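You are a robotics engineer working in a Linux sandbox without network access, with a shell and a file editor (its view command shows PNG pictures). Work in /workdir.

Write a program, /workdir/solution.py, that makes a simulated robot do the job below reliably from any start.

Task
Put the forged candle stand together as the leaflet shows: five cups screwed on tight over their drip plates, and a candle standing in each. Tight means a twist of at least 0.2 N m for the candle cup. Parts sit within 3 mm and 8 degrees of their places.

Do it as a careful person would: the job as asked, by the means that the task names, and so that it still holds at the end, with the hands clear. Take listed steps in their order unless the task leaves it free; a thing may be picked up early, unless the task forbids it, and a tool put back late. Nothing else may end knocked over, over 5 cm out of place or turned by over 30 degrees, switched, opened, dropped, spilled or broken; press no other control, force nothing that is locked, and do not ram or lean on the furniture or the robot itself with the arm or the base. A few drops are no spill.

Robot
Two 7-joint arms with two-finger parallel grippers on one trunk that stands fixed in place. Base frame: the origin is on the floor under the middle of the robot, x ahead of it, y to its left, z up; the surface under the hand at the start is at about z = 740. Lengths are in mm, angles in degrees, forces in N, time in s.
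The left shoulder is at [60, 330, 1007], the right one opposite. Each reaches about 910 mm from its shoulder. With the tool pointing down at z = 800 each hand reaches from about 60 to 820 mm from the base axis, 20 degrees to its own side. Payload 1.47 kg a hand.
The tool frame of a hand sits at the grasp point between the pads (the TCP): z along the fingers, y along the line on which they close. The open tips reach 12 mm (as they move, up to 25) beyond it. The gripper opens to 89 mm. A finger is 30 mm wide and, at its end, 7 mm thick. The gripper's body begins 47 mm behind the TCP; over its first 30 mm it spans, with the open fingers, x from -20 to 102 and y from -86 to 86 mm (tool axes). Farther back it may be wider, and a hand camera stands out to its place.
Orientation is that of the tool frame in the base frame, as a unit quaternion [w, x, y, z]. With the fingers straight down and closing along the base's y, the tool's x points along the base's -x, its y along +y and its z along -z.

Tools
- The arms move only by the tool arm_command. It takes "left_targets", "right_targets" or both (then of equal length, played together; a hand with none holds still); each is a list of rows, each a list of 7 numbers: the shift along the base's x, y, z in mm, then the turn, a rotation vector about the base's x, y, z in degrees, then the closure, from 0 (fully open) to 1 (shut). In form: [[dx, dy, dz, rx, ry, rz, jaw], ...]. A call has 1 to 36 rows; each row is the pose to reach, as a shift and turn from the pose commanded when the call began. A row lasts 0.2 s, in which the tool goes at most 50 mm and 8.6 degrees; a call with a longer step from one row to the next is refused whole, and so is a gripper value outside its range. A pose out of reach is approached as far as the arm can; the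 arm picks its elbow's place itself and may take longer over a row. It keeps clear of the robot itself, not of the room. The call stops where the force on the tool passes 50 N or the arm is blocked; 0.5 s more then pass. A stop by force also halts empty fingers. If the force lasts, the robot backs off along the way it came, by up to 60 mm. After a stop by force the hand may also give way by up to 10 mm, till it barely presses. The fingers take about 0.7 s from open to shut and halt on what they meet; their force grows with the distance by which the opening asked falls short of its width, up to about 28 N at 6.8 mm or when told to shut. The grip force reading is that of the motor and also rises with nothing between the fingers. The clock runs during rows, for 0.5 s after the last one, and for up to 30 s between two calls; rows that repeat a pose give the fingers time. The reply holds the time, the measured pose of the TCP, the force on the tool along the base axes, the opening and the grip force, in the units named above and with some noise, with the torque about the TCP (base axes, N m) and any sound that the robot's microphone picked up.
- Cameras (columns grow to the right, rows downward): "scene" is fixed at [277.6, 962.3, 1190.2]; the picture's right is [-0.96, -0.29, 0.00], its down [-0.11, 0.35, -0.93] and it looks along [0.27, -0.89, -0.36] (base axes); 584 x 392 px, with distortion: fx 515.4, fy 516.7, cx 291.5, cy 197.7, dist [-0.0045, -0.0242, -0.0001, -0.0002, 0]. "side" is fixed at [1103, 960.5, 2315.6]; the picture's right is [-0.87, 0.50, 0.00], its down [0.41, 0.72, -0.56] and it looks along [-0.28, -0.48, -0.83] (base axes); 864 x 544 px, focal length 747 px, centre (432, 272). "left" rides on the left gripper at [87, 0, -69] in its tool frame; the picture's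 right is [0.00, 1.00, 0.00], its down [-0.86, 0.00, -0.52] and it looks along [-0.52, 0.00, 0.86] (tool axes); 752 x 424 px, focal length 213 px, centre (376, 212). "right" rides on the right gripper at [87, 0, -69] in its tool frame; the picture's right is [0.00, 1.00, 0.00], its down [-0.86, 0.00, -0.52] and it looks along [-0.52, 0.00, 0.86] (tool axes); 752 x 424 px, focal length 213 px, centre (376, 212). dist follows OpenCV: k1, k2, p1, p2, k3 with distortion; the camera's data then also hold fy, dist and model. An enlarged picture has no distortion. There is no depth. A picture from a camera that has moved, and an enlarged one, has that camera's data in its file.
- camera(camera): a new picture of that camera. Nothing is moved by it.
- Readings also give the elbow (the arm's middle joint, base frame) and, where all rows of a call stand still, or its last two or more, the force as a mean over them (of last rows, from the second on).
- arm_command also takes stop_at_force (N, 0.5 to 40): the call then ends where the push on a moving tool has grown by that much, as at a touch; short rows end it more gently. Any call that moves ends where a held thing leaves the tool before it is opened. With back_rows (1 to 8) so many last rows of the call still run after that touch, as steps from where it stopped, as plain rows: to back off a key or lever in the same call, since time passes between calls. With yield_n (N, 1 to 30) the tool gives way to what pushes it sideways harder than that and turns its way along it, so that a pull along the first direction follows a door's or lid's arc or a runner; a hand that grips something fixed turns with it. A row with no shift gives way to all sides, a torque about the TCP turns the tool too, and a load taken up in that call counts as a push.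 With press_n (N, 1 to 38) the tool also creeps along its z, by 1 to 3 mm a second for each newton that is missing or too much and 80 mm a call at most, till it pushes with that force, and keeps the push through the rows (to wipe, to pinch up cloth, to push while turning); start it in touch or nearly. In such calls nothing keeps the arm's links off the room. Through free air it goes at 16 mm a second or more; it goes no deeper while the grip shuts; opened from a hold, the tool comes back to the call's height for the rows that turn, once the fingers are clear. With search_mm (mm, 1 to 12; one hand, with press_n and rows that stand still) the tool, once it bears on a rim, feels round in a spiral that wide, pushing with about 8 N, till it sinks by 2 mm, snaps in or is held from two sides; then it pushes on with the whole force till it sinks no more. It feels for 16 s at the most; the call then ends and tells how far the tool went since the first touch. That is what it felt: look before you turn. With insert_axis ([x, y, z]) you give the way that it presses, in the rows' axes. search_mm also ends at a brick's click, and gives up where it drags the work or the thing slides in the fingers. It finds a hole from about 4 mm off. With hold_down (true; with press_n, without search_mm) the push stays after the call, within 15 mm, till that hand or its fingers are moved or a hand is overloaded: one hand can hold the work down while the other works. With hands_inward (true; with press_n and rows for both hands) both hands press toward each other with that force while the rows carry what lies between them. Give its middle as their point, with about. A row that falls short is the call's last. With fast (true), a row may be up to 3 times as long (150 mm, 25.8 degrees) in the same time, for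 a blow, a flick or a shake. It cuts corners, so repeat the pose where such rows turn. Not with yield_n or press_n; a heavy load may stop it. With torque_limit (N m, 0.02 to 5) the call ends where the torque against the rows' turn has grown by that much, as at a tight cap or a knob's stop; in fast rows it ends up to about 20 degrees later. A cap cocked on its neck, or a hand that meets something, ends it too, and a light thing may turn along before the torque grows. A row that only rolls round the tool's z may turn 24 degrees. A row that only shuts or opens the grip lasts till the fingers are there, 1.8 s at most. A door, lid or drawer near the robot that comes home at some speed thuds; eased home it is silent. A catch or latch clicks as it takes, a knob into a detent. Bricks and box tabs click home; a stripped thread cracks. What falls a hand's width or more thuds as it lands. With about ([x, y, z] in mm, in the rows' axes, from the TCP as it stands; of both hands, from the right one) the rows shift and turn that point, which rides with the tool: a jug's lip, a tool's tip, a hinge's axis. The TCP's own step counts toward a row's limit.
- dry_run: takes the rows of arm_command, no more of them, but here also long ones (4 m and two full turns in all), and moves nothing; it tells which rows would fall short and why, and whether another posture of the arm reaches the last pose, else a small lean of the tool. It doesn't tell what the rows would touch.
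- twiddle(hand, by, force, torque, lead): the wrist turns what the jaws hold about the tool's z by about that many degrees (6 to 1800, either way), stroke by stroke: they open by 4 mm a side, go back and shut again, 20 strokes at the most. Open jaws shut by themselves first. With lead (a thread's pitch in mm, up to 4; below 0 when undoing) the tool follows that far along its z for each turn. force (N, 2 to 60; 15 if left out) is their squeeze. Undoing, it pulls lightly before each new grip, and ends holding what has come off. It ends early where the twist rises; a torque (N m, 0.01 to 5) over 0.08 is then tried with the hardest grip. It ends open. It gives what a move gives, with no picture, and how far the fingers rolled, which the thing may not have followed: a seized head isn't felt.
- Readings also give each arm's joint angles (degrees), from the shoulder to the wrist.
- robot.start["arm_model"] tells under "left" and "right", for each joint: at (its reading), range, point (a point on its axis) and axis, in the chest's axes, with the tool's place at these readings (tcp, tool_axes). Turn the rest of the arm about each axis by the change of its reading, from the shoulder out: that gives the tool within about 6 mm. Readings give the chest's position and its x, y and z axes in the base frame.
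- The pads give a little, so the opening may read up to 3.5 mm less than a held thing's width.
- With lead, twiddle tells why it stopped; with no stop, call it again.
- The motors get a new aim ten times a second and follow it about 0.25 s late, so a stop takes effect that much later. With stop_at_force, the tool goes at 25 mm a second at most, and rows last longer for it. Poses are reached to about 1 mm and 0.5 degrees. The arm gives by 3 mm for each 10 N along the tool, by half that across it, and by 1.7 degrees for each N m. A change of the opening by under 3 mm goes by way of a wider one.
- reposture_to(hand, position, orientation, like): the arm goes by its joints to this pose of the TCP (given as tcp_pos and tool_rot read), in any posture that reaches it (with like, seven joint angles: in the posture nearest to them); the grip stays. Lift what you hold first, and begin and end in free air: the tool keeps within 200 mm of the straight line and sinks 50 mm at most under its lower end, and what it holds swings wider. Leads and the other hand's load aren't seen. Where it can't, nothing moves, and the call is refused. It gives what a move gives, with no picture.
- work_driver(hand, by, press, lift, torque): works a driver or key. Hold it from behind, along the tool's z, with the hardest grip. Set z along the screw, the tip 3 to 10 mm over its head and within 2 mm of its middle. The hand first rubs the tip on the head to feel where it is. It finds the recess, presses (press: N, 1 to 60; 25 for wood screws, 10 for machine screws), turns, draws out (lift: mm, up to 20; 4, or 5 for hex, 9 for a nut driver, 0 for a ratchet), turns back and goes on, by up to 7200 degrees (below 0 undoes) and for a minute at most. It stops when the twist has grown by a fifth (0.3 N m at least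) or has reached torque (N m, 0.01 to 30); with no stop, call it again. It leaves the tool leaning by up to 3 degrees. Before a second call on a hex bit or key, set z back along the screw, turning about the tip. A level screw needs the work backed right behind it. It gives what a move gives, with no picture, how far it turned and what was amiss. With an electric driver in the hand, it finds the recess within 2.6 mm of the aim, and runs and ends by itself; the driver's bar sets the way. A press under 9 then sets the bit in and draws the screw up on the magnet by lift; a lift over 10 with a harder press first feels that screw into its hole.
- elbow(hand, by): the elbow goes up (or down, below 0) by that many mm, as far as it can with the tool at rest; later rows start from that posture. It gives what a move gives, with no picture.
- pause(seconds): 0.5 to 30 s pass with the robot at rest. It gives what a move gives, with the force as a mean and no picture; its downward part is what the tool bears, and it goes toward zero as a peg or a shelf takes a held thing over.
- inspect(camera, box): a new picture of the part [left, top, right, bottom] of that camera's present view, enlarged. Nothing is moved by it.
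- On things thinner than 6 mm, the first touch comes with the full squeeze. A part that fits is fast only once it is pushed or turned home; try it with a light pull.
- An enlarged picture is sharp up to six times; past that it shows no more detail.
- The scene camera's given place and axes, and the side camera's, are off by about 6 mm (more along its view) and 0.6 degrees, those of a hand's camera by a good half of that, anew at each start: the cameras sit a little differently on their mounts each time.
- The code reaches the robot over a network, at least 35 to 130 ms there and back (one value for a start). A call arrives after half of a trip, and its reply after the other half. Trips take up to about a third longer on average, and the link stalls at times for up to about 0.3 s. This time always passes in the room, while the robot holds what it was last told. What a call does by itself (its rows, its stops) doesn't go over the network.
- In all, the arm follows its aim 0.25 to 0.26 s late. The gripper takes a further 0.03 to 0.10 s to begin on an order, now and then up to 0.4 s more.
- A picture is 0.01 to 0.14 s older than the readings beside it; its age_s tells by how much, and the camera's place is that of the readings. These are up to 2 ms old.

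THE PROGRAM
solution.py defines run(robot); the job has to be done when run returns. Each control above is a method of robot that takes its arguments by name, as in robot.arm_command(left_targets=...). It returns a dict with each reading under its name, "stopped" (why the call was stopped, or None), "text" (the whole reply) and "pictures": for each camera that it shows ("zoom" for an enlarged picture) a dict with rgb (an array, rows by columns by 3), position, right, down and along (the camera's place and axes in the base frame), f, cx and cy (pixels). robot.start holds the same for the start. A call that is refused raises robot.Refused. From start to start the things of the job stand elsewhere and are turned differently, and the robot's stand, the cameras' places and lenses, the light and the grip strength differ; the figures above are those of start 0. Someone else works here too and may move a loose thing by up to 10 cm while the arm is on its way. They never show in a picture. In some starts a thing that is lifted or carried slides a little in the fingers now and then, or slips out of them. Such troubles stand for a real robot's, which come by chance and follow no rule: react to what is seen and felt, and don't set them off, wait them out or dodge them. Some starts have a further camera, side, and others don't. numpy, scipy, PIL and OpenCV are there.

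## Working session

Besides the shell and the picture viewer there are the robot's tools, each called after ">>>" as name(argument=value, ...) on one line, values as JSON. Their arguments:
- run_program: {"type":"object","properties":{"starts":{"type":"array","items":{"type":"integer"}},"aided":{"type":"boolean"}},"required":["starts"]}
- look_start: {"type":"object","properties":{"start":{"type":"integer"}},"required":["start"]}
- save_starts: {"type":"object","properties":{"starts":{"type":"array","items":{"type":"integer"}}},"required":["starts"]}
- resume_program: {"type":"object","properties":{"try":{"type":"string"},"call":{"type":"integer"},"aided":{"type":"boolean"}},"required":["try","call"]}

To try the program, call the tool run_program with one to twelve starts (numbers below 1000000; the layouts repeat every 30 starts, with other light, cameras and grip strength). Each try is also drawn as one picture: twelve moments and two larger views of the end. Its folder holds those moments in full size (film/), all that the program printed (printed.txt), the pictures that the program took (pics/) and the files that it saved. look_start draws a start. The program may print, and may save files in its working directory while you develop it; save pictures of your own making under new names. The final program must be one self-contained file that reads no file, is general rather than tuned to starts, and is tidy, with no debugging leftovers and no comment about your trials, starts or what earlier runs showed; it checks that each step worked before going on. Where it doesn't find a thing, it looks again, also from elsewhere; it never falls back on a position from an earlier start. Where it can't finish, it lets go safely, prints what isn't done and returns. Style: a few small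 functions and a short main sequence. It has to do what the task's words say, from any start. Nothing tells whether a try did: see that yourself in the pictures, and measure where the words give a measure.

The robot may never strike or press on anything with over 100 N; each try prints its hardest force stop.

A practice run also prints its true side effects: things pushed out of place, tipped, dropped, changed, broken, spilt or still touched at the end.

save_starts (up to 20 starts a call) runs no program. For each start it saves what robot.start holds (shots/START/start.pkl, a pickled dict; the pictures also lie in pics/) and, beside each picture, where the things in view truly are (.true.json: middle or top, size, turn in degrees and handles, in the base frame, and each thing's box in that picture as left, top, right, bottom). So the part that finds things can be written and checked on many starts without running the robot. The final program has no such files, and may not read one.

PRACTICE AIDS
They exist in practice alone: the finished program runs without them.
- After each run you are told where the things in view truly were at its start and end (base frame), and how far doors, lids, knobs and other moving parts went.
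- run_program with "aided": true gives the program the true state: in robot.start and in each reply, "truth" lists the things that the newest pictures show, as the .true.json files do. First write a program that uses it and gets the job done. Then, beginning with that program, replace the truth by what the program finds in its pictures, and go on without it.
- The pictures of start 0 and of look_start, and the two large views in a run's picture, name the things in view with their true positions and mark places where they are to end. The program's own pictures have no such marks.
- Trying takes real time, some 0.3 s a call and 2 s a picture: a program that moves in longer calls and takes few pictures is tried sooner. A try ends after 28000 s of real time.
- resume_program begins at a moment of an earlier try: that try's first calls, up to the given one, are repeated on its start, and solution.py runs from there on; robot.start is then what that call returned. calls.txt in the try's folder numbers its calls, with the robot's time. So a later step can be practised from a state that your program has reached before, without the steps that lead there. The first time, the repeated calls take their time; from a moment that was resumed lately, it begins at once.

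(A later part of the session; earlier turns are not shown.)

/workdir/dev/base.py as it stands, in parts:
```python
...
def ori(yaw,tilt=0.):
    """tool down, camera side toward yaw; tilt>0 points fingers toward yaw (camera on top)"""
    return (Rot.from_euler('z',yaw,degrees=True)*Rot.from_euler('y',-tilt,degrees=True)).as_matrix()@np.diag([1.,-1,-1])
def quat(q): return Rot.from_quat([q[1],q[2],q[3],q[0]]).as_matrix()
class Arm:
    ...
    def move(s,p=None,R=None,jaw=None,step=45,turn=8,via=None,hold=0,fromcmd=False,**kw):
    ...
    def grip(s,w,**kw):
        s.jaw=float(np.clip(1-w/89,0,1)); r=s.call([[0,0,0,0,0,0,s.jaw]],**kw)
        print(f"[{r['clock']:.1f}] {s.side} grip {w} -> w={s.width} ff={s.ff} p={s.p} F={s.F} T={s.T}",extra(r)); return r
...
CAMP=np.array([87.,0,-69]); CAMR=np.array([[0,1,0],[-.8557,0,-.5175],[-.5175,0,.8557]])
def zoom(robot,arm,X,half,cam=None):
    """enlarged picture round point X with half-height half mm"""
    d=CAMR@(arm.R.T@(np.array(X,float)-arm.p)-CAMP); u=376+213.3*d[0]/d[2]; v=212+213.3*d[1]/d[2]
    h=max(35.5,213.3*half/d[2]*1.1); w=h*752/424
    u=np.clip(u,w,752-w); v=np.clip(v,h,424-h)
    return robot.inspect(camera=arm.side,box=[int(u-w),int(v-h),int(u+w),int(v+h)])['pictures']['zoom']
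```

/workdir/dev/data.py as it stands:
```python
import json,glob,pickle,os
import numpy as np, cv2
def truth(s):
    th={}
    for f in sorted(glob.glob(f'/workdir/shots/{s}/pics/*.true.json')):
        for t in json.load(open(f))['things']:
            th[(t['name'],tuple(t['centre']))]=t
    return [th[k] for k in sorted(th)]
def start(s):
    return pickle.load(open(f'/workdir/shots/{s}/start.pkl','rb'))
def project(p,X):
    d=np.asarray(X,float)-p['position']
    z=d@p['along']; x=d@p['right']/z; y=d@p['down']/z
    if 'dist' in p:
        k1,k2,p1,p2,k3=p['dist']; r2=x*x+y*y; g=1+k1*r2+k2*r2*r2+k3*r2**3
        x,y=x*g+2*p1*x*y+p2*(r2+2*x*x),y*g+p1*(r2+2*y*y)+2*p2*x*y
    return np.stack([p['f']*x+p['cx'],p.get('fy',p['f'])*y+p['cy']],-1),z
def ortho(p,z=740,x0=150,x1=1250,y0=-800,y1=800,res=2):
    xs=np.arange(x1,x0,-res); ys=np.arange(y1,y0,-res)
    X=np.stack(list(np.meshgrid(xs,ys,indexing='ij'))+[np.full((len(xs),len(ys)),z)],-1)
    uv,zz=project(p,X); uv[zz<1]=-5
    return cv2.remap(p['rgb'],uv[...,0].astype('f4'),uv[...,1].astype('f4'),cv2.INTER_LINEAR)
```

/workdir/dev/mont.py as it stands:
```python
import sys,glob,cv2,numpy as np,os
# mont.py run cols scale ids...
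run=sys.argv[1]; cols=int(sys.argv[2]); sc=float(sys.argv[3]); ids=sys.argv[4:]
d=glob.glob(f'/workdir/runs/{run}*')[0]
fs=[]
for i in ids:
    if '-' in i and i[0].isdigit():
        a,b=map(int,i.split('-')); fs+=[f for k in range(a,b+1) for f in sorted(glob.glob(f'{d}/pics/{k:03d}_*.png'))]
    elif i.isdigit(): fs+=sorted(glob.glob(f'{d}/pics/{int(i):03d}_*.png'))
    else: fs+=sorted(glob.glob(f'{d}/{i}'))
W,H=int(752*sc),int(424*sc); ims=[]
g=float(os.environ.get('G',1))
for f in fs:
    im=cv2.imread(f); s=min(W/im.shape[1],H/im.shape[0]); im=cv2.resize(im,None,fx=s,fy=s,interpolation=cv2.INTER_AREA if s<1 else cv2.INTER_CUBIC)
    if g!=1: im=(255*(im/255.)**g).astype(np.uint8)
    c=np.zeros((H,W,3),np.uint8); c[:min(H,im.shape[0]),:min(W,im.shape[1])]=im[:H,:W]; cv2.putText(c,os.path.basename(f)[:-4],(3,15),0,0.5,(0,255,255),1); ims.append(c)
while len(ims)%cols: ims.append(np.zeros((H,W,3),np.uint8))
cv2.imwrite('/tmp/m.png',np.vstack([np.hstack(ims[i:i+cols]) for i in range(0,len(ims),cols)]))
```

View /tmp/m.png

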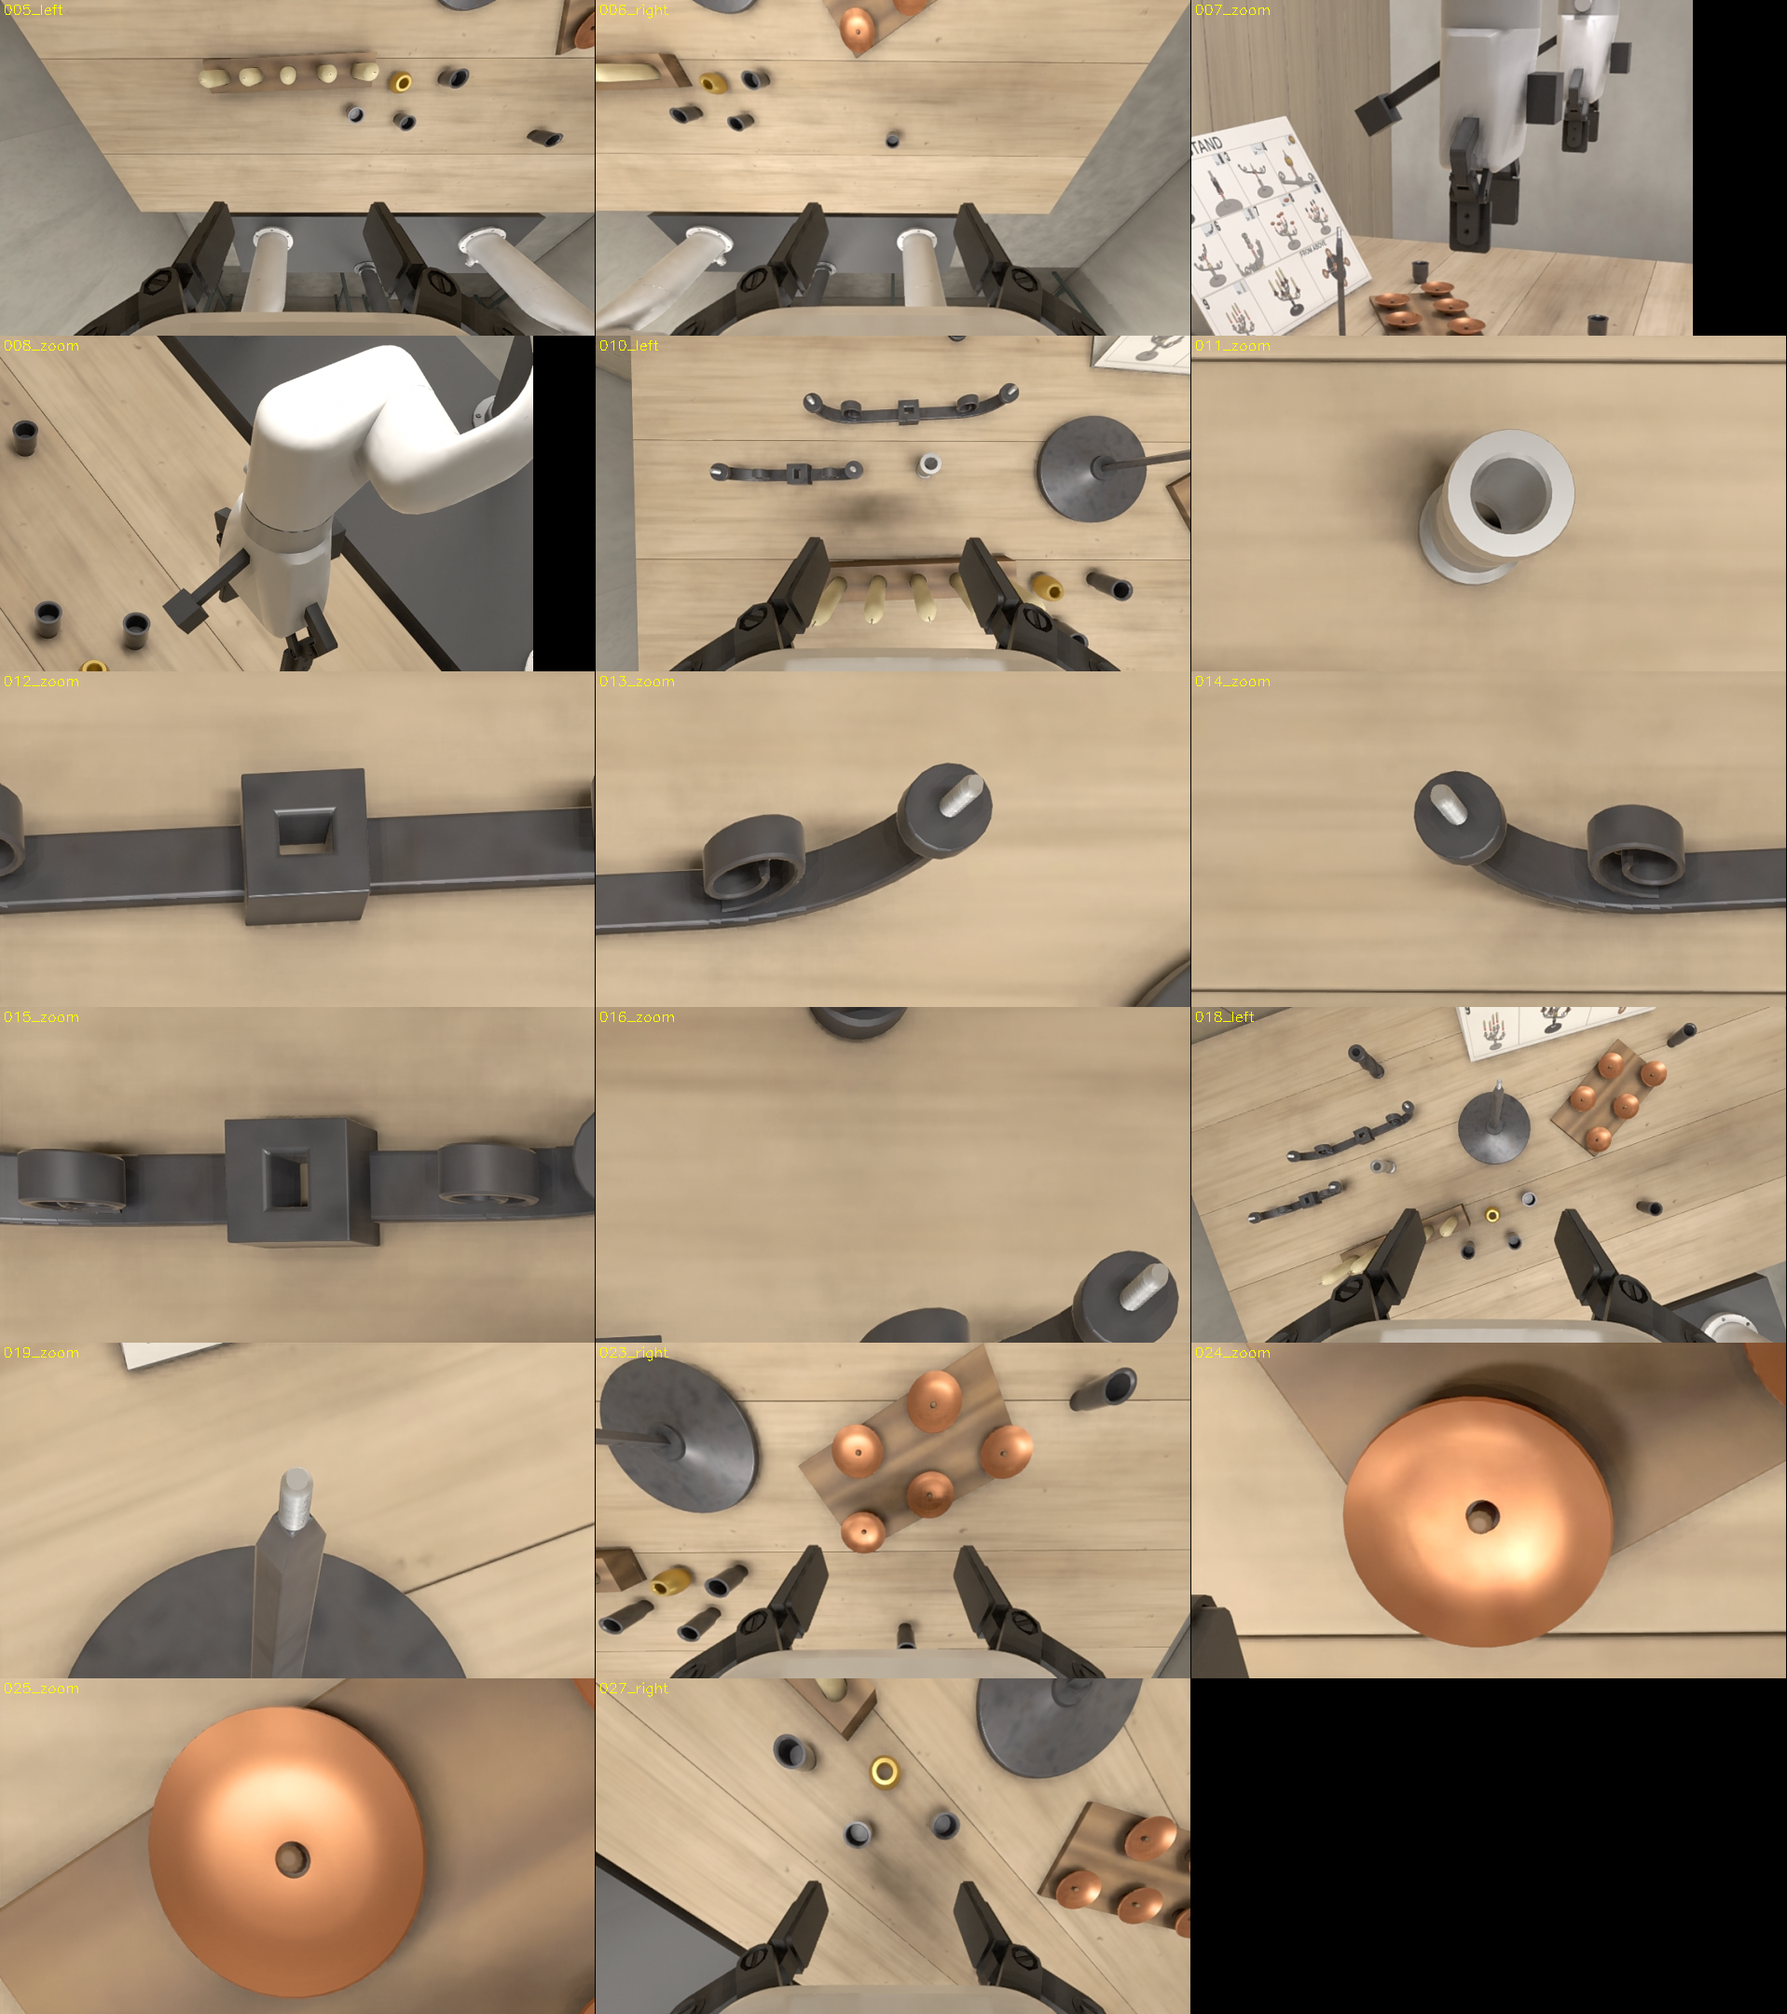

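```bash
cd /workdir; cat > /tmp/a.py <<'E'
import sys; sys.path.insert(0,'/workdir/dev')
from data import *; from base import quat
for s in range(0,40,3):
    d=start(s)
    for h in('left','right'):
        p=d['pictures'][h]; R=quat(d[h+'_tool_rot'])
        print(s,h,p['f'],p['cx'],p['cy'],'dist' in p,p['rgb'].shape,np.round(R.T@(p['position']-d[h+'_tcp_pos']),1),np.round(R.T@p['along'],3), p['rgb'][20:100,300:450].mean((0,1)).round(), d['chest position'], d[h+'_tool_rot'])
E
python3 /tmp/a.py
cat > solution.py <<'E'
import sys,os,time; sys.path.insert(0,'/workdir/dev')
from base import *
def aim(X,dist,az,el):
    """pose with the camera under the hand looking at X along azimuth az, el below level"""
    R=ori(az+180,-(90-el-31.2)); a=R@CAMR[2]; c=np.array(X,float)-dist*a
    return c-R@CAMP,R
def run(robot):
    L=Arm(robot,'left'); R=Arm(robot,'right'); t=time.time()
    L.move([300,330,1020],ori(180)); R.move([400,-300,1020],ori(180))
    # side-on profiles
    R.move(*aim([430,-190,757],150,0,20)); zoom(robot,R,[430,-190,757],22)
    R.move([400,-300,1020],ori(180))
    R.move(*aim([585,-196,757],150,35,15)); zoom(robot,R,[585,-196,757],22)
    R.move([400,-300,1020],ori(180))
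    R.move(*aim([511,71,753],170,45,25)); zoom(robot,R,[511,71,753],22)
    R.move([400,-300,1020],ori(180))
    R.move(*aim([687,2,920],150,25,0)); zoom(robot,R,[687,2,920],22); zoom(robot,R,[687,2,765],30)
    R.move([400,-300,1020],ori(180))
    L.move(*aim([525,265,800],170,0,10)); zoom(robot,L,[525,265,790],55)
    L.move([400,300,1050],ori(180))
    L.move(*aim([771,278,768],200,0,45)); zoom(robot,L,[771,278,768],80);zoom(robot,L,[898,204,771],35)
    L.move([400,300,1050],ori(180))
    robot.inspect(camera='scene',box=[50,200,147,265]); robot.inspect(camera='scene',box=[140,230,237,295])
    print('T',time.time()-t)
    for A,sg in((L,1),(R,-1)):
        pics=[]
        A.move([420,250*sg,950],ori(100*sg))
        X=np.array([330,260*sg,740.])
        for yaw,tilt,d in((100,10,230),(45,40,260),(0,10,230),(-45,40,260),(-100,10,230),(0,45,300)):
            Rm=ori(yaw*sg,tilt); p=X-d*(Rm@CAMR[2])-Rm@CAMP
            A.move(p,Rm)
            pics.append(robot.camera(camera=A.side)['pictures'][A.side])
            pics.append(robot.inspect(camera=A.side,box=[188,60,564,272])['pictures']['zoom'])
        pickle.dump(pics,open(A.side+'.pkl','wb'))
        A.move([420,300*sg,1000],ori(0))
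    print('T',time.time()-t)
    p=np.array([500,200,950.])
    L.move(p,ori(0))
    for i in range(3): L.move(p,ori(0))
    for d in ([1,0,0],[1,1,0],[1,1,-1],[0.5,1,-1],[0.5,0.5,-1],[0,0,0],[0,0,-20],[0,0,-40],[0,0,0]):
        L.move(p+d,ori(0))
    r=robot.pause(seconds=2); print(r['text'])
    print('T',time.time()-t)
E
```

```text
0 left 213.3 376.0 212.0 False (424, 752, 3) [ 86.8   0.2 -68.9] [-0.518 -0.001  0.856] [198. 168. 129.] [0.1, 0.2, 1007.1] [0.0, 0.0, 1.0, 0.0]
0 right 213.3 376.0 212.0 False (424, 752, 3) [ 85.7  -0.2 -69.6] [-0.517 -0.001  0.856] [197. 166. 128.] [0.1, 0.2, 1007.1] [0.001, 0.001, 1.0, 0.0]
3 left 213.3 376.0 212.0 False (424, 752, 3) [ 86.5   0.  -69. ] [-0.517 -0.     0.856] [197. 161. 124.] [0.2, 0.2, 1007.0] [0.0, 0.0, 1.0, 0.0]
3 right 213.3 376.0 212.0 False (424, 752, 3) [ 87.1  -0.4 -69.6] [-0.517 -0.     0.856] [192. 165. 133.] [0.2, 0.2, 1007.0] [0.0, 0.0, 1.0, 0.0]
6 left 213.3 376.0 212.0 False (424, 752, 3) [ 86.7   0.5 -68.9] [-0.518  0.001  0.855] [185. 156. 117.] [0.1, 0.2, 1007.1] [0.0, 0.0, 1.0, 0.0]
6 right 213.3 376.0 212.0 False (424, 752, 3) [ 85.8   0.6 -69.6] [-0.518  0.     0.856] [187. 161. 123.] [0.1, 0.2, 1007.1] [0.0, 0.0, 1.0, 0.0]
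9 left 213.3 376.0 212.0 False (424, 752, 3) [ 86.7   0.2 -68.9] [-0.517 -0.001  0.856] [170. 163. 137.] [0.1, -0.1, 1007.2] [0.0, 0.0, 1.0, 0.0]
9 right 213.3 376.0 212.0 False (424, 752, 3) [ 85.8  -0.2 -69.4] [-0.518 -0.001  0.856] [202. 173. 138.] [0.1, -0.1, 1007.2] [0.0, 0.0, 1.0, 0.0]
12 left 213.3 376.0 212.0 False (424, 752, 3) [ 87.    0.3 -68.9] [-0.518  0.     0.855] [173. 153. 124.] [0.1, -0.2, 1007.1] [0.0, 0.0, 1.0, 0.0]
12 right 213.3 376.0 212.0 False (424, 752, 3) [ 86.    0.6 -69.3] [-0.518  0.001  0.855] [203. 169. 132.] [0.1, -0.2, 1007.1] [0.0, 0.0, 1.0, 0.0]
15 left 213.3 376.0 212.0 False (424, 752, 3) [ 86.5   0.1 -68.9] [-0.518 -0.001  0.856] [175. 150. 117.] [0.0, -0.1, 1006.9] [0.0, 0.0, 1.0, 0.0]
15 right 213.3 376.0 212.0 False (424, 752, 3) [ 87.8  -0.6 -69.4] [-0.518 -0.001  0.856] [168. 147. 115.] [0.0, -0.1, 1006.9] [0.0, 0.0, 1.0, 0.0]
18 left 213.3 376.0 212.0 False (424, 752, 3) [ 86.7   0.1 -69.2] [-0.517 -0.     0.856] [152. 132. 102.] [-0.1, -0.3, 1006.9] [0.0, 0.0, 1.0, 0.0]
18 right 213.3 376.0 212.0 False (424, 752, 3) [ 86.1  -0.5 -69.4] [-0.517  0.     0.856] [189. 164. 128.] [-0.1, -0.3, 1006.9] [0.0, 0.0, 1.0, 0.0]
21 left 213.3 376.0 212.0 False (424, 752, 3) [ 86.8   0.2 -68.9] [-0.517  0.     0.856] [237. 195. 148.] [-0.0, -0.3, 1007.0] [0.0, 0.0, 1.0, 0.0]
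21 right 213.3 376.0 212.0 False (424, 752, 3) [ 86.3  -0.8 -69.5] [-0.517  0.     0.856] [179. 149. 112.] [-0.0, -0.3, 1007.0] [0.0, 0.0, 1.0, 0.0]
24 left 213.3 376.0 212.0 False (424, 752, 3) [ 86.6   0.2 -69. ] [-0.518 -0.     0.855] [200. 162. 120.] [0.0, -0.0, 1006.9] [0.0, 0.0, 1.0, 0.0]
24 right 213.3 376.0 212.0 False (424, 752, 3) [ 87.3  -0.4 -69.3] [-0.518 -0.     0.855] [200. 167. 129.] [0.0, -0.0, 1006.9] [0.0, 0.0, 1.0, 0.0]
27 left 213.3 376.0 212.0 False (424, 752, 3) [ 86.6  -0.1 -69. ] [-0.517 -0.002  0.856] [203. 174. 134.] [-0.0, -0.1, 1007.1] [0.0, 0.0, 1.0, 0.0]
27 right 213.3 376.0 212.0 False (424, 752, 3) [ 87.3   0.  -69.4] [-0.517 -0.003  0.856] [178. 155. 121.] [-0.0, -0.1, 1007.1] [0.0, 0.0, 1.0, 0.0]
30 left 213.3 376.0 212.0 False (424, 752, 3) [ 86.8  -0.2 -68.7] [-0.518  0.001  0.855] [180. 154. 122.] [0.1, -0.0, 1007.2] [0.0, 0.001, 1.0, 0.0]
30 right 213.3 376.0 212.0 False (424, 752, 3) [ 87.1  -0.5 -69.6] [-0.518  0.001  0.855] [184. 161. 130.] [0.1, -0.0, 1007.2] [0.001, 0.001, 1.0, 0.0]
33 left 213.3 376.0 212.0 False (424, 752, 3) [ 86.7   0.  -69. ] [-0.518  0.001  0.856] [168. 140. 106.] [0.1, 0.1, 1007.0] [0.0, 0.0, 1.0, 0.0]
33 right 213.3 376.0 212.0 False (424, 752, 3) [ 85.9   0.  -69.4] [-0.518  0.001  0.856] [194. 162. 126.] [0.1, 0.1, 1007.0] [0.0, 0.0, 1.0, 0.0]
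36 left 213.3 376.0 212.0 False (424, 752, 3) [ 86.6  -0.1 -69. ] [-0.517 -0.001  0.856] [201. 170. 132.] [-0.1, 0.1, 1006.9] [0.0, 0.0, 1.0, 0.0]
36 right 213.3 376.0 212.0 False (424, 752, 3) [ 87.6   0.2 -69.4] [-0.517 -0.001  0.856] [199. 168. 126.] [-0.1, 0.1, 1006.9] [0.0, 0.0, 1.0, 0.0]
39 left 213.3 376.0 212.0 False (424, 752, 3) [ 86.6  -0.3 -69.2] [-0.516  0.     0.856] [187. 150. 112.] [0.0, -0.1, 1006.9] [0.0, 0.0, 1.0, 0.0]
39 right 213.3 376.0 212.0 False (424, 752, 3) [ 87.1   0.3 -69.2] [-0.516  0.001  0.856] [162. 141. 112.] [0.0, -0.1, 1006.9] [0.0, 0.0, 1.0, 0.0]
```

>>> run_program(starts=[0], aided=true)

```text
start 0: the program ran to its end; ended at 82 s after 78 calls; force stops 0; side effects: none; picture: runs/006_start0/film.png
truly, at the start (base frame, mm): candle stand foot middle [687.0, 2.0, 840.0], turned -68.0 degrees; twisted sleeve middle [898.0, 204.0, 771.0], turned 28.0 degrees; long scrolled arm middle [771.0, 278.0, 768.0], turned -87.0 degrees; brass collar middle [511.0, 71.0, 753.0], turned -136.0 degrees; short scrolled arm middle [679.0, 440.0, 765.0], turned 91.0 degrees; bright spindle middle [688.0, 252.0, 763.0], turned 15.0 degrees; drip plate middle [585.0, -196.0, 760.0], turned -60.0 degrees; candle middle [521.0, 377.0, 791.0], turned -88.0 degrees; drip plate middle [631.0, -274.0, 760.0], turned -60.0 degrees; candle middle [523.0, 321.0, 791.0], turned -88.0 degrees; drip plate middle [676.0, -351.0, 760.0], turned -60.0 degrees; candle middle [525.0, 265.0, 791.0], turned -88.0 degrees; drip plate middle [677.0, -195.0, 760.0], turned -60.0 degrees; candle middle [527.0, 209.0, 791.0], turned -88.0 degrees; drip plate middle [722.0, -272.0, 760.0], turned -60.0 degrees; candle middle [529.0,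 153.0, 791.0], turned -88.0 degrees
truly, at the end (base frame, mm): candle stand foot middle [687.0, 2.0, 840.0], turned -68.0 degrees; twisted sleeve middle [898.0, 204.0, 771.0], turned 28.0 degrees; long scrolled arm middle [771.0, 278.0, 768.0], turned -87.0 degrees; brass collar middle [511.0, 71.0, 753.0], turned -136.0 degrees; short scrolled arm middle [679.0, 440.0, 765.0], turned 91.0 degrees; bright spindle middle [688.0, 252.0, 763.0], turned 15.0 degrees; drip plate middle [585.0, -196.0, 760.0], turned -60.0 degrees; candle middle [521.0, 377.0, 791.0], turned -88.0 degrees; drip plate middle [631.0, -274.0, 760.0], turned -60.0 degrees; candle middle [523.0, 321.0, 791.0], turned -88.0 degrees; drip plate middle [676.0, -351.0, 760.0], turned -60.0 degrees; candle middle [525.0, 265.0, 791.0], turned -88.0 degrees; drip plate middle [677.0, -195.0, 760.0], turned -60.0 degrees; candle middle [527.0, 209.0, 791.0], turned -88.0 degrees; drip plate middle [722.0, -272.0, 760.0], turned -60.0 degrees; candle middle [529.0, 153.0, 791.0], turned -88.0 degrees
op=None 
[73.1] left move n=1 to [501. 200. 950.] err [ 0.5 -0.5 -0.3] [ 0.    0.   -0.11] w=88.7 ff=0.0 F=[-0.8  0.4  0.1] T=[0.   0.02 0.01] q=[116. -49. -80. 117. -49.  80.  53.] stop=None 
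[73.9] left move n=1 to [501. 201. 950.] err [-0.1  0.5 -0.1] [ 0.    0.   -0.11] w=88.7 ff=0.0 F=[-0.8  0.6  0.7] T=[-0.02  0.04  0.01] q=[116. -50. -79. 117. -49.  80.  53.] stop=None 
[74.7] left move n=1 to [501. 201. 949.] err [-0.3  0.   0.9] [-0.34 -0.11  0.23] w=88.7 ff=0.1 F=[ 0.2 -0.2  0.1] T=[-0.02  0.01  0.01] q=[115. -50. -79. 117. -49.  80.  53.] stop=None 
[75.4] left move n=1 to [500.5 201.  949. ] err [-0.3  0.2 -0.5] [0.23 0.   0.23] w=88.7 ff=0.1 F=[-0.7  0.2  0.5] T=[ 0.   -0.01  0.01] q=[116. -49. -79. 117. -49.  80.  53.] stop=None 
[76.2] left move n=1 to [500.5 200.5 949. ] err [ 0.4  0.2 -0.4] [-0.34 -0.23 -0.23] w=88.7 ff=0.0 F=[-0.2  0.7  0.9] T=[ 0.02  0.04 -0.04] q=[115. -50. -79. 117. -49.  80.  53.] stop=None 
[77.0] left move n=1 to [500. 200. 950.] err [ 0.  -0.6  0.2] [0.23 0.   0.34] w=88.7 ff=0.1 F=[0.3 0.  0.4] T=[ 0.02  0.   -0.03] q=[116. -49. -79. 117. -49.  80.  53.] stop=None 
[77.8] left move n=1 to [500. 200. 930.] err [0.  0.  0.8] [ 0.23  0.   -0.34] w=88.7 ff=0.0 F=[-0.2 -0.4 -0.2] T=[-0.03  0.02 -0.02] q=[116. -49. -82. 119. -50.  78.  53.] stop=None 
[78.6] left move n=1 to [500. 200. 910.] err [-0.5 -0.1 -0.7] [-0.34  0.34  0.23] w=88.7 ff=0.1 F=[0.  0.3 0.3] T=[ 0.02 -0.02  0.01] q=[117. -51. -84. 121. -53.  76.  55.] stop=None 
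[79.4] left move n=1 to [500. 200. 950.] err [ 0.3  0.5 -0.6] [ 0.34 -0.23 -0.11] w=88.7 ff=0.0 F=[-0.1 -0.2 -0.6] T=[ 0.01  0.   -0.01] q=[115. -49. -79. 117. -49.  80.  53.] stop=None 
clock: 82.0
left_tcp_pos: [500.2, 200.1, 949.8]
left_tool_rot: [-0.003, 1.0, -0.001, 0.002]
left_contact_force: [0.1, 0.9, -0.1]
left_mean force: [0.02, -0.09, 0.02]
left_wrist_torque: [0.0, 0.01, 0.0]
left_grip_width: 88.7
left_finger_force: 0.1
left_joint angles: [115.5, -48.8, -79.3, 117.3, -49.1, 79.8, 53.0]
left_elbow: [198.7, 502.6, 1208.3]
right_tcp_pos: [419.5, -300.1, 999.6]
right_tool_rot: [0.002, 1.0, -0.002, -0.001]
right_contact_force: [0.1, -0.1, 0.2]
right_mean force: [0.05, -0.06, -0.01]
right_wrist_torque: [-0.02, -0.01, -0.01]
right_grip_width: 89.0
right_finger_force: 0.1
right_joint angles: [88.4, -59.3, -57.4, 129.1, -46.5, 92.3, 47.7]
right_elbow: [97.9, -570.0, 1182.8]
chest position: [0.1, 0.2, 1007.1]
chest axes: [[1.0, 0.0, 0.0], [0.0, 1.0, 0.0], [0.0, 0.0, 1.0]]
T 81.47531127929688
```

```bash
cd /workdir; cut -c1-200 runs/006_start0/printed.txt | head -42 | awk '{print}' | sed 's/w=.*T=\[[^]]*\]//' ; G=0.6 python3 dev/mont.py 006 3 0.85 1-27
```

```text
[1.8] left move n=5 to [ 300.  330. 1020.] err [ 0.1  0.  -0.5] [-0.11 -0.11  0.  ]  q=[  28.  -53.  -19.  147.  -15.   84. -162.] stop=None 
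[3.0] right move n=3 to [ 400. -300. 1020.] err [ 0.   0.8 -1.1] [ 0.11 -0.11  0.  ]  q=[  69.  -45.  -47.  132.  -31.   83. -145.] stop=None 
[4.8] right move n=6 to [ 400.1 -190.   809.1] err [ 0.19 -0.6   1.37] [-0.11  0.16 -0.04]  q=[  72.  -12.  -51.  160. -118.   23.  -49.] stop=Non
[7.0] right move n=6 to [ 400. -300. 1020.] err [-0.5  0.8  0.9] [ 0.34 -0.    0.23]  q=[  68.  -44.  -47.  132.  -30.   83. -146.] stop=None 
[9.2] right move n=7 to [ 556.9 -215.7  806.3] err [ 1.01 -0.82 -2.73] [-0.03  0.05 -0.67]  q=[ 113.  -52. -116.  131. -129.   11. -113.] stop=None 
[12.4] right move n=7 to [ 400. -300. 1020.] err [ 0.8 -0.8  0.6] [ 0.23 -0.23  0.23]  q=[  65.  -42.  -45.  132.  -29.   82. -148.] stop=None 
[15.4] right move n=10 to [480.3  40.3 816. ] err [-0.25  0.35 -0.4 ] [-0.42  0.01  0.  ]  q=[ 176.  -29. -142.  124.  -91.    7. -111.] stop=None
[18.1] right move n=10 to [ 400. -300. 1020.] err [-1.1  1.5  1.5] [ 0.23 -0.11  0.  ]  q=[  72.  -47.  -48.  131.  -33.   85. -142.] stop=None 
[20.8] right move n=9 to [645.4 -17.4 958.8] err [ 1.11 -1.   -0.77] [ 0.2  -0.16 -0.12]  q=[ 153.  -33. -123.  110. -126.   18.  -75.] stop=None 
[23.4] right move n=9 to [ 400. -300. 1020.] err [ 0.8 -0.8 -0.4] [ 0.11 -0.11  0.34]  q=[  73.  -48.  -49.  131.  -34.   86. -142.] stop=None 
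[26.0] left move n=7 to [466.8 265.  849.6] err [0.08 0.9  1.16] [ 0.11 -0.13  0.3 ]  q=[  77.  -32.  -75.  159. -135.   33.  -62.] stop=None 
[28.1] left move n=7 to [ 400.  300. 1050.] err [-0.6 -1.7 -1. ] [-0.34  0.11 -0.23]  q=[  69.  -44.  -45.  127.  -29.   87. -146.] stop=None 
[30.6] left move n=9 to [730.6 278.  863.3] err [0.59 1.2  0.34] [0.33 0.36 0.16]  q=[ 147.  -50. -127.   85.  -50.   55. -149.] stop=None 
[33.4] left move n=9 to [ 400.  300. 1050.] err [ 1.3 -0.1 -0.9] [-0.23 -0.46  0.  ]  q=[  66.  -42.  -44.  128.  -28.   86. -148.] stop=None 
T 26.368800163269043
[36.5] left move n=11 to [420. 250. 950.] err [-2.8  2.1  8. ] [0.32 0.03 5.69]  q=[ 138. -116.  -39.  128.  -81.  145. -175.] stop=None left hand ou
[37.7] left move n=3 to [328.4 269.2 871.4] err [-1.88  0.6  -0.83] [-0.14 -0.15 -0.08]  q=[ 117. -115.  -59.  150.  -76.  137. -176.] stop=None 
[38.9] left move n=8 to [286.  216.  888.1] err [ 35.2   45.2  -13.64] [-25.67   8.23  47.5 ]  q=[ 124. -115.  -58.  150.  -76.  142. -175.] stop=
[39.9] left move n=12 to [339.3 260.  871.4] err [-19.14   0.8    2.77] [ 2.15 -4.14 93.18]  q=[ 124. -116.  -58.  150.  -75.  142. -175.] stop=None 
[40.8] left move n=18 to [286.  304.  888.1] err [ 33.9  -43.6  -13.04] [-15.36  29.5  134.52]  q=[ 124. -115.  -58.  150.  -75.  142. -176.] stop
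[45.8] left move n=21 to [328.4 250.8 871.4] err [-0.28 -0.6  -0.03] [-0.09  0.11 -0.03]  q=[ 87. -93. -68. 156. -65.  94. -35.] stop=None 
[47.9] left move n=14 to [245.5 260.  921. ] err [ 44.77  -4.3  -24.99] [ 16.04  13.59 -50.86]  q=[  53. -116.  -62.  181.  -69.   89.   -2.] stop
[50.3] left move n=8 to [ 420.  300. 1000.] err [ 0.4 -1.2  0.6] [0.   0.11 0.11]  q=[ 89. -59. -58. 129. -46.  92.  48.] stop=None 
[53.7] right move n=10 to [ 420. -250.  950.] err [-4.6 -2.8  6.2] [-0.5  -0.12 -5.85]  q=[ 138. -116.  -39.  129.  -80.  145. -175.] stop=None right
[54.9] right move n=3 to [ 328.4 -269.2  871.4] err [0.42 0.1  0.87] [ 0.07  0.09 -0.03]  q=[ 117. -114.  -59.  149.  -75.  136. -175.] stop=None 
[56.0] right move n=8 to [ 286.  -216.   888.1] err [ 36.5  -45.2  -12.44] [ 25.94   8.   -47.37]  q=[ 124. -116.  -57.  150.  -76.  142. -176.] s
[57.8] right move n=12 to [ 339.3 -260.   871.4] err [-17.54   0.2    4.67] [ -1.74  -4.18 -93.65]  q=[ 124. -116.  -57.  150.  -76.  142. -175.] 
[58.7] right move n=18 to [ 286.  -304.   888.1] err [ 35.8   44.2  -12.04] [  15.65   29.39 -134.69]  q=[ 124. -115.  -57.  150.  -76.  142. -175
[63.8] right move n=21 to [ 328.4 -250.8  871.4] err [ 0.32  0.1  -0.43] [-0.15 -0.    0.1 ]  q=[ 87. -94. -68. 156. -66.  94. -35.] stop=None 
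[66.0] right move n=14 to [ 245.5 -260.   921. ] err [ 44.57   5.5  -24.89] [-16.27  13.5   51.43]  q=[  53. -116.  -62.  181.  -69.   89.   -3.] sto
[68.5] right move n=8 to [ 420. -300. 1000.] err [-0.4 -0.2 -0.4] [-0.23  0.11 -0.23]  q=[ 88. -59. -58. 129. -46.  92.  48.] stop=None 
T 70.12103390693665
[69.9] left move n=4 to [500. 200. 950.] err [-0.1  0.7 -1. ] [0.23 0.23 0.  ]  q=[116. -50. -79. 117. -49.  80.  53.] stop=None 
[70.7] left move n=1 to [500. 200. 950.] err [ 0.  -0.4  0.1] [ 0.    0.   -0.11]  q=[116. -50. -79. 117. -49.  80.  53.] stop=None 
[71.5] left move n=1 to [500. 200. 950.] err [-0.4  1.1  0.2] [0. 0. 0.]  q=[115. -50. -79. 117. -49.  80.  53.] stop=None 
[72.3] left move n=1 to [500. 200. 950.] err [ 0.  -0.8 -0.4] [ 0.    0.   -0.11]  q=[116. -49. -79. 117. -49.  80.  53.] stop=None 
[73.1] left move n=1 to [501. 200. 950.] err [ 0.5 -0.5 -0.3] [ 0.    0.   -0.11]  q=[116. -49. -80. 117. -49.  80.  53.] stop=None 
[73.9] left move n=1 to [501. 201. 950.] err [-0.1  0.5 -0.1] [ 0.    0.   -0.11]  q=[116. -50. -79. 117. -49.  80.  53.] stop=None 
[74.7] left move n=1 to [501. 201. 949.] err [-0.3  0.   0.9] [-0.34 -0.11  0.23]  q=[115. -50. -79. 117. -49.  80.  53.] stop=None 
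[75.4] left move n=1 to [500.5 201.  949. ] err [-0.3  0.2 -0.5] [0.23 0.   0.23]  q=[116. -49. -79. 117. -49.  80.  53.] stop=None 
[76.2] left move n=1 to [500.5 200.5 949. ] err [ 0.4  0.2 -0.4] [-0.34 -0.23 -0.23]  q=[115. -50. -79. 117. -49.  80.  53.] stop=None 
[77.0] left move n=1 to [500. 200. 950.] err [ 0.  -0.6  0.2] [0.23 0.   0.34]  q=[116. -49. -79. 117. -49.  80.  53.] stop=None 
```

View /tmp/m.png

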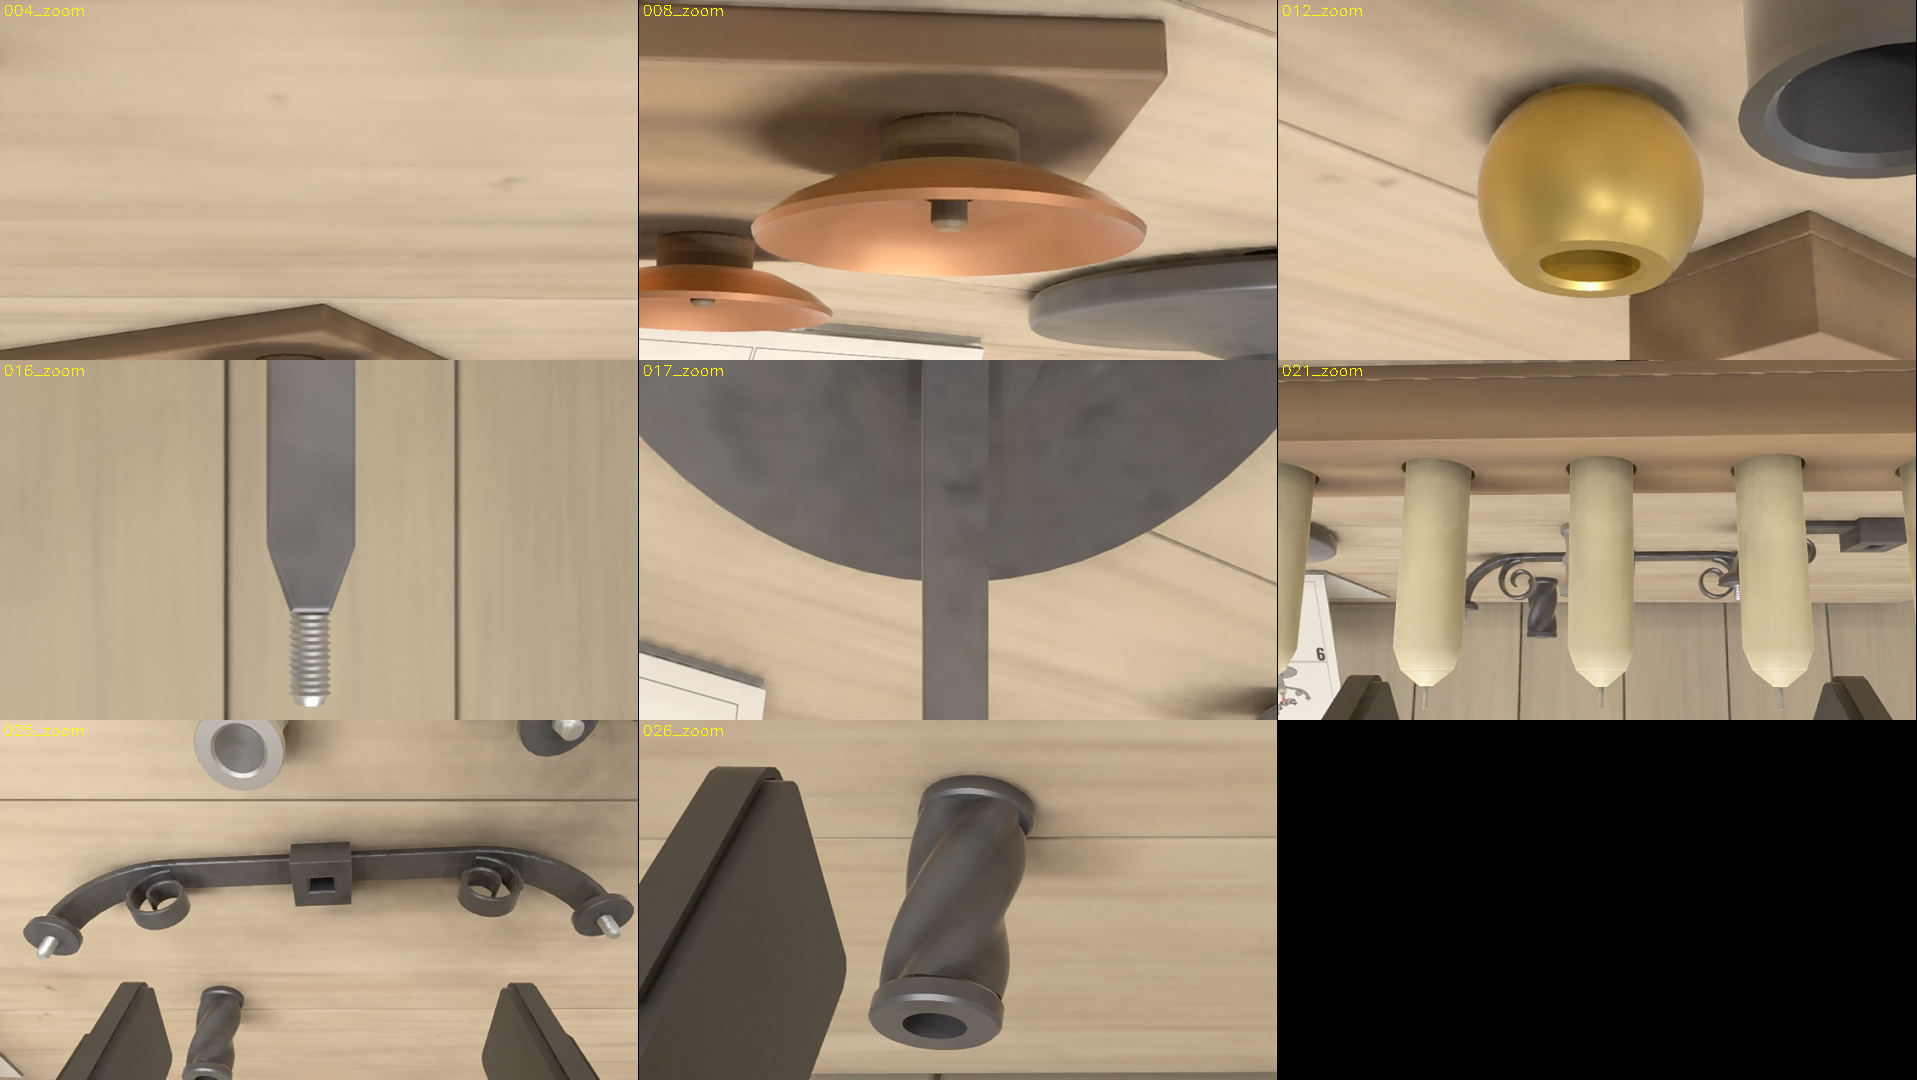

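```bash
cd /workdir; cat > solution.py <<'E'
import sys,os,time; sys.path.insert(0,'/workdir/dev')
from base import *
def run(robot):
    L=Arm(robot,'left'); R=Arm(robot,'right'); t=time.time()
    c=robot.start['pictures']['scene']; out=[]
    def shot():
        d=L.p+[0,0,70]-c['position']; z=d@c['along']; u=c['cx']+c['f']*d@c['right']/z; v=c['cy']+c['f']*d@c['down']/z
        h=c['f']*125/z
        p=robot.inspect(camera='scene',box=[int(max(0,u-1.5*h)),int(max(0,v-h)),int(u+1.5*h),int(v+h)])['pictures']['zoom']; out.append((p,L.p,L.R,L.width))
        q=robot.camera(camera='left')['pictures']['left']; print('cam',np.round(L.R.T@(q['position']-L.p),2))
    P=[450,250,900]
    a=np.degrees(np.arctan2(P[1]-c['position'][1],P[0]-c['position'][0]))
    L.move(P,ori(a+90),via=1); shot()
    L.grip(25); shot()
    L.move(P,ori(a+180)); shot()
    L.grip(10); shot()
    L.grip(50); shot()
    L.grip(89); shot()
    pickle.dump(out,open('grip.pkl','wb'))
    p=np.array([500,200,950.])
    L.move(p,ori(0))
    for d in ([0,0,0],[0,0,0],[1,0,0],[1,1,0],[1,1,-1],[0.5,1,-1],[0.5,0.5,-1],[0,0,0],[0,0,-20],[0,0,-40],[0,0,0],[0,0,0]):
        L.move(p+d,ori(0),fromcmd=True)
    R.move([400,-350,1030],ori(0),via=-1)
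    L.move([687-30,2+12,990],ori(-68+90,0)); L.grip(40)
    Rm=ori(-68+90,0)
    L.move([687-30,2+12,990],ori(-68,15))
    L.move([687,2,960],ori(-68,15))
    L.move([687,2,905],ori(-68,15)); robot.camera(camera='left')
    L.grip(0); print(robot.pause(seconds=0.5)['left_mean force'])
    L.move([687,2,925],ori(-68,15),step=10);  print(robot.pause(seconds=0.5)['left_mean force']); robot.camera(camera='left')
    L.move([660,2,985],ori(-68,15),step=20)
    L.move([330,-30,985],ori(-45,15),step=20); robot.camera(camera='scene'); print(robot.pause(seconds=0.5)['left_mean force'])
    L.move([330,-30,915],ori(-45,15),step=20)
    L.move([330,-30,900],ori(-45,15),stop_at_force=8)
    L.grip(40)
    L.move([330,-30,1000],ori(-45,15))
    robot.camera(camera='scene')
E
```

```text
(no output)
```

>>> run_program(starts=[0], aided=true)

```text
start 0: the program ran to its end; ended at 60 s after 52 calls; force stops 0; side effects: none; picture: runs/007_start0/film.png
truly, at the start (base frame, mm): candle stand foot middle [687.0, 2.0, 840.0], turned -68.0 degrees; twisted sleeve middle [898.0, 204.0, 771.0], turned 28.0 degrees; long scrolled arm middle [771.0, 278.0, 768.0], turned -87.0 degrees; brass collar middle [511.0, 71.0, 753.0], turned -136.0 degrees; short scrolled arm middle [679.0, 440.0, 765.0], turned 91.0 degrees; bright spindle middle [688.0, 252.0, 763.0], turned 15.0 degrees; drip plate middle [585.0, -196.0, 760.0], turned -60.0 degrees; candle middle [521.0, 377.0, 791.0], turned -88.0 degrees; drip plate middle [631.0, -274.0, 760.0], turned -60.0 degrees; candle middle [523.0, 321.0, 791.0], turned -88.0 degrees; drip plate middle [676.0, -351.0, 760.0], turned -60.0 degrees; candle middle [525.0, 265.0, 791.0], turned -88.0 degrees; drip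 plate middle [677.0, -195.0, 760.0], turned -60.0 degrees; candle middle [527.0, 209.0, 791.0], turned -88.0 degrees; drip plate middle [722.0, -272.0, 760.0], turned -60.0 degrees; candle middle [529.0, 153.0, 791.0], turned -88.0 degrees
truly, at the end (base frame, mm): candle stand foot middle [330.0, -29.0, 840.0], turned -45.0 degrees; twisted sleeve middle [898.0, 204.0, 771.0], turned 28.0 degrees; long scrolled arm middle [771.0, 278.0, 768.0], turned -87.0 degrees; brass collar middle [511.0, 71.0, 753.0], turned -136.0 degrees; short scrolled arm middle [679.0, 440.0, 765.0], turned 91.0 degrees; bright spindle middle [688.0, 252.0, 763.0], turned 15.0 degrees; drip plate middle [585.0, -196.0, 760.0], turned -60.0 degrees; candle middle [521.0, 377.0, 791.0], turned -88.0 degrees; drip plate middle [631.0, -274.0, 760.0], turned -60.0 degrees; candle middle [523.0, 321.0, 791.0], turned -88.0 degrees; drip plate middle [676.0, -351.0, 760.0], turned -60.0 degrees; candle middle [525.0, 265.0, 791.0], turned -88.0 degrees; drip plate middle [677.0, -195.0, 760.0], turned -60.0 degrees; candle middle [527.0, 209.0, 791.0], turned -88.0 degrees; drip plate middle [722.0, -272.0, 760.0], turned -60.0 degrees; candle middle [529.0, 153.0, 791.0], turned -88.0 degrees
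0.] err [ 1.2 -1.9 -0.7] [0.18 0.27 0.15] w=88.5 ff=0.0 F=[-0.8 -0.8  0. ] T=[-0.02 -0.02 -0.02] q=[27. 53.  3. 35. -2. 93. 51.] stop=None 
[35.7] left grip 40 -> w=39.8 ff=0.0 p=[658.2  12.1 989.3] F=[0.3 0.  0. ] T=[-0.04  0.01 -0.01] 
[38.9] left move n=12 to [657.  14. 990.] err [-1.   0.9  0.4] [ 0.2  -0.1   0.06] w=39.8 ff=0.0 F=[-0.1  0.3 -0.2] T=[ 0.04 -0.02  0.  ] q=[ 10.  34.  21.  72.  -2.  64. -40.] stop=None 
[39.9] left move n=2 to [687.   2. 960.] err [-1.1 -0.5 -0.1] [-0.06 -0.07  0.05] w=39.8 ff=0.1 F=[-0.5  0.  -0.3] T=[ 0.03  0.04 -0.02] q=[ 13.  43.  20.  62.  -4.  65. -40.] stop=None 
[40.9] left move n=2 to [687.   2. 905.] err [ 1.1 -0.1 -0.1] [-0.06 -0.07  0.05] w=39.8 ff=0.0 F=[-0.9  0.3  1.2] T=[0.03 0.03 0.03] q=[ 12.  45.  20.  68.  -4.  57. -41.] stop=None 
[42.1] left grip 0 -> w=8.1 ff=27.7 p=[687.5   2.  904.9] F=[-1.6 -0.4 -0.4] T=[-0.02  0.    0.02] 
[-2.42, 0.25, 0.23]
[44.6] left move n=3 to [687.   2. 925.] err [-1.7  2.5 -7.9] [0.43 0.87 0.18] w=8.1 ff=27.7 F=[ -1.6   1.5 -19.9] T=[0.11 0.06 0.  ] q=[ 12.  44.  20.  67.  -4.  60. -40.] stop=None 
[0.06, 0.02, -20.21]
[48.2] left move n=4 to [660.   2. 985.] err [ 1.9 -2.1  7.9] [-0.18  0.13 -0.14] w=8.1 ff=28.2 F=[ -0.7  -0.6 -20. ] T=[0.03 0.04 0.01] q=[ 12.  37.  21.  67.  -3.  66. -39.] stop=None 
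[53.0] left move n=17 to [330. -30. 985.] err [0.7 0.6 0.4] [ 0.58 -0.43 -0.12] w=8.1 ff=28.0 F=[ -0.3  -0.2 -19.7] T=[-0.03  0.03 -0.03] q=[ 20. -17.  32. 134.   9.  47.   2.] stop=None 
[0.01, -0.19, -20.05]
[55.6] left move n=4 to [330. -30. 915.] err [-0.7  0.  -0.1] [0.11 0.04 0.2 ] w=8.1 ff=27.9 F=[ -0.4  -1.2 -18.9] T=[-0.02  0.01  0.03] q=[ 20. -11.  34. 141.   6.  34.   4.] stop=None 
[57.0] left move n=1 to [330. -30. 900.] err [0.1 0.6 5.7] [-0.18 -0.1   0.04] w=8.1 ff=28.0 F=[ -0.3  -0.7 -15.8] T=[-0.1  -0.05  0.01] q=[ 19. -10.  34. 142.   6.  32.   5.] stop=stopped in row 1 (left hand): the force on the tool changed by as much as was asked; the commanded pose now lies on the row's line, as far along as the tool got stopped in row 1 (left hand): the force on the tool changed by as much as was asked; the commanded pose now lies on the row's line, as far along as the tool got
[58.9] left grip 40 -> w=39.2 ff=0.1 p=[329.9 -29.8 902.4] F=[-0.6 -0.3  0. ] T=[ 0.03 -0.02  0.02] 
[60.0] left move n=3 to [ 330.  -30. 1000.] err [-0.7  0.3  0.1] [-0.16 -0.35  0.06] w=39.2 ff=0.0 F=[ 0.  -0.1  0. ] T=[ 0.   -0.04  0.01] q=[ 21. -18.  31. 132.  10.  49.   1.] stop=None
```

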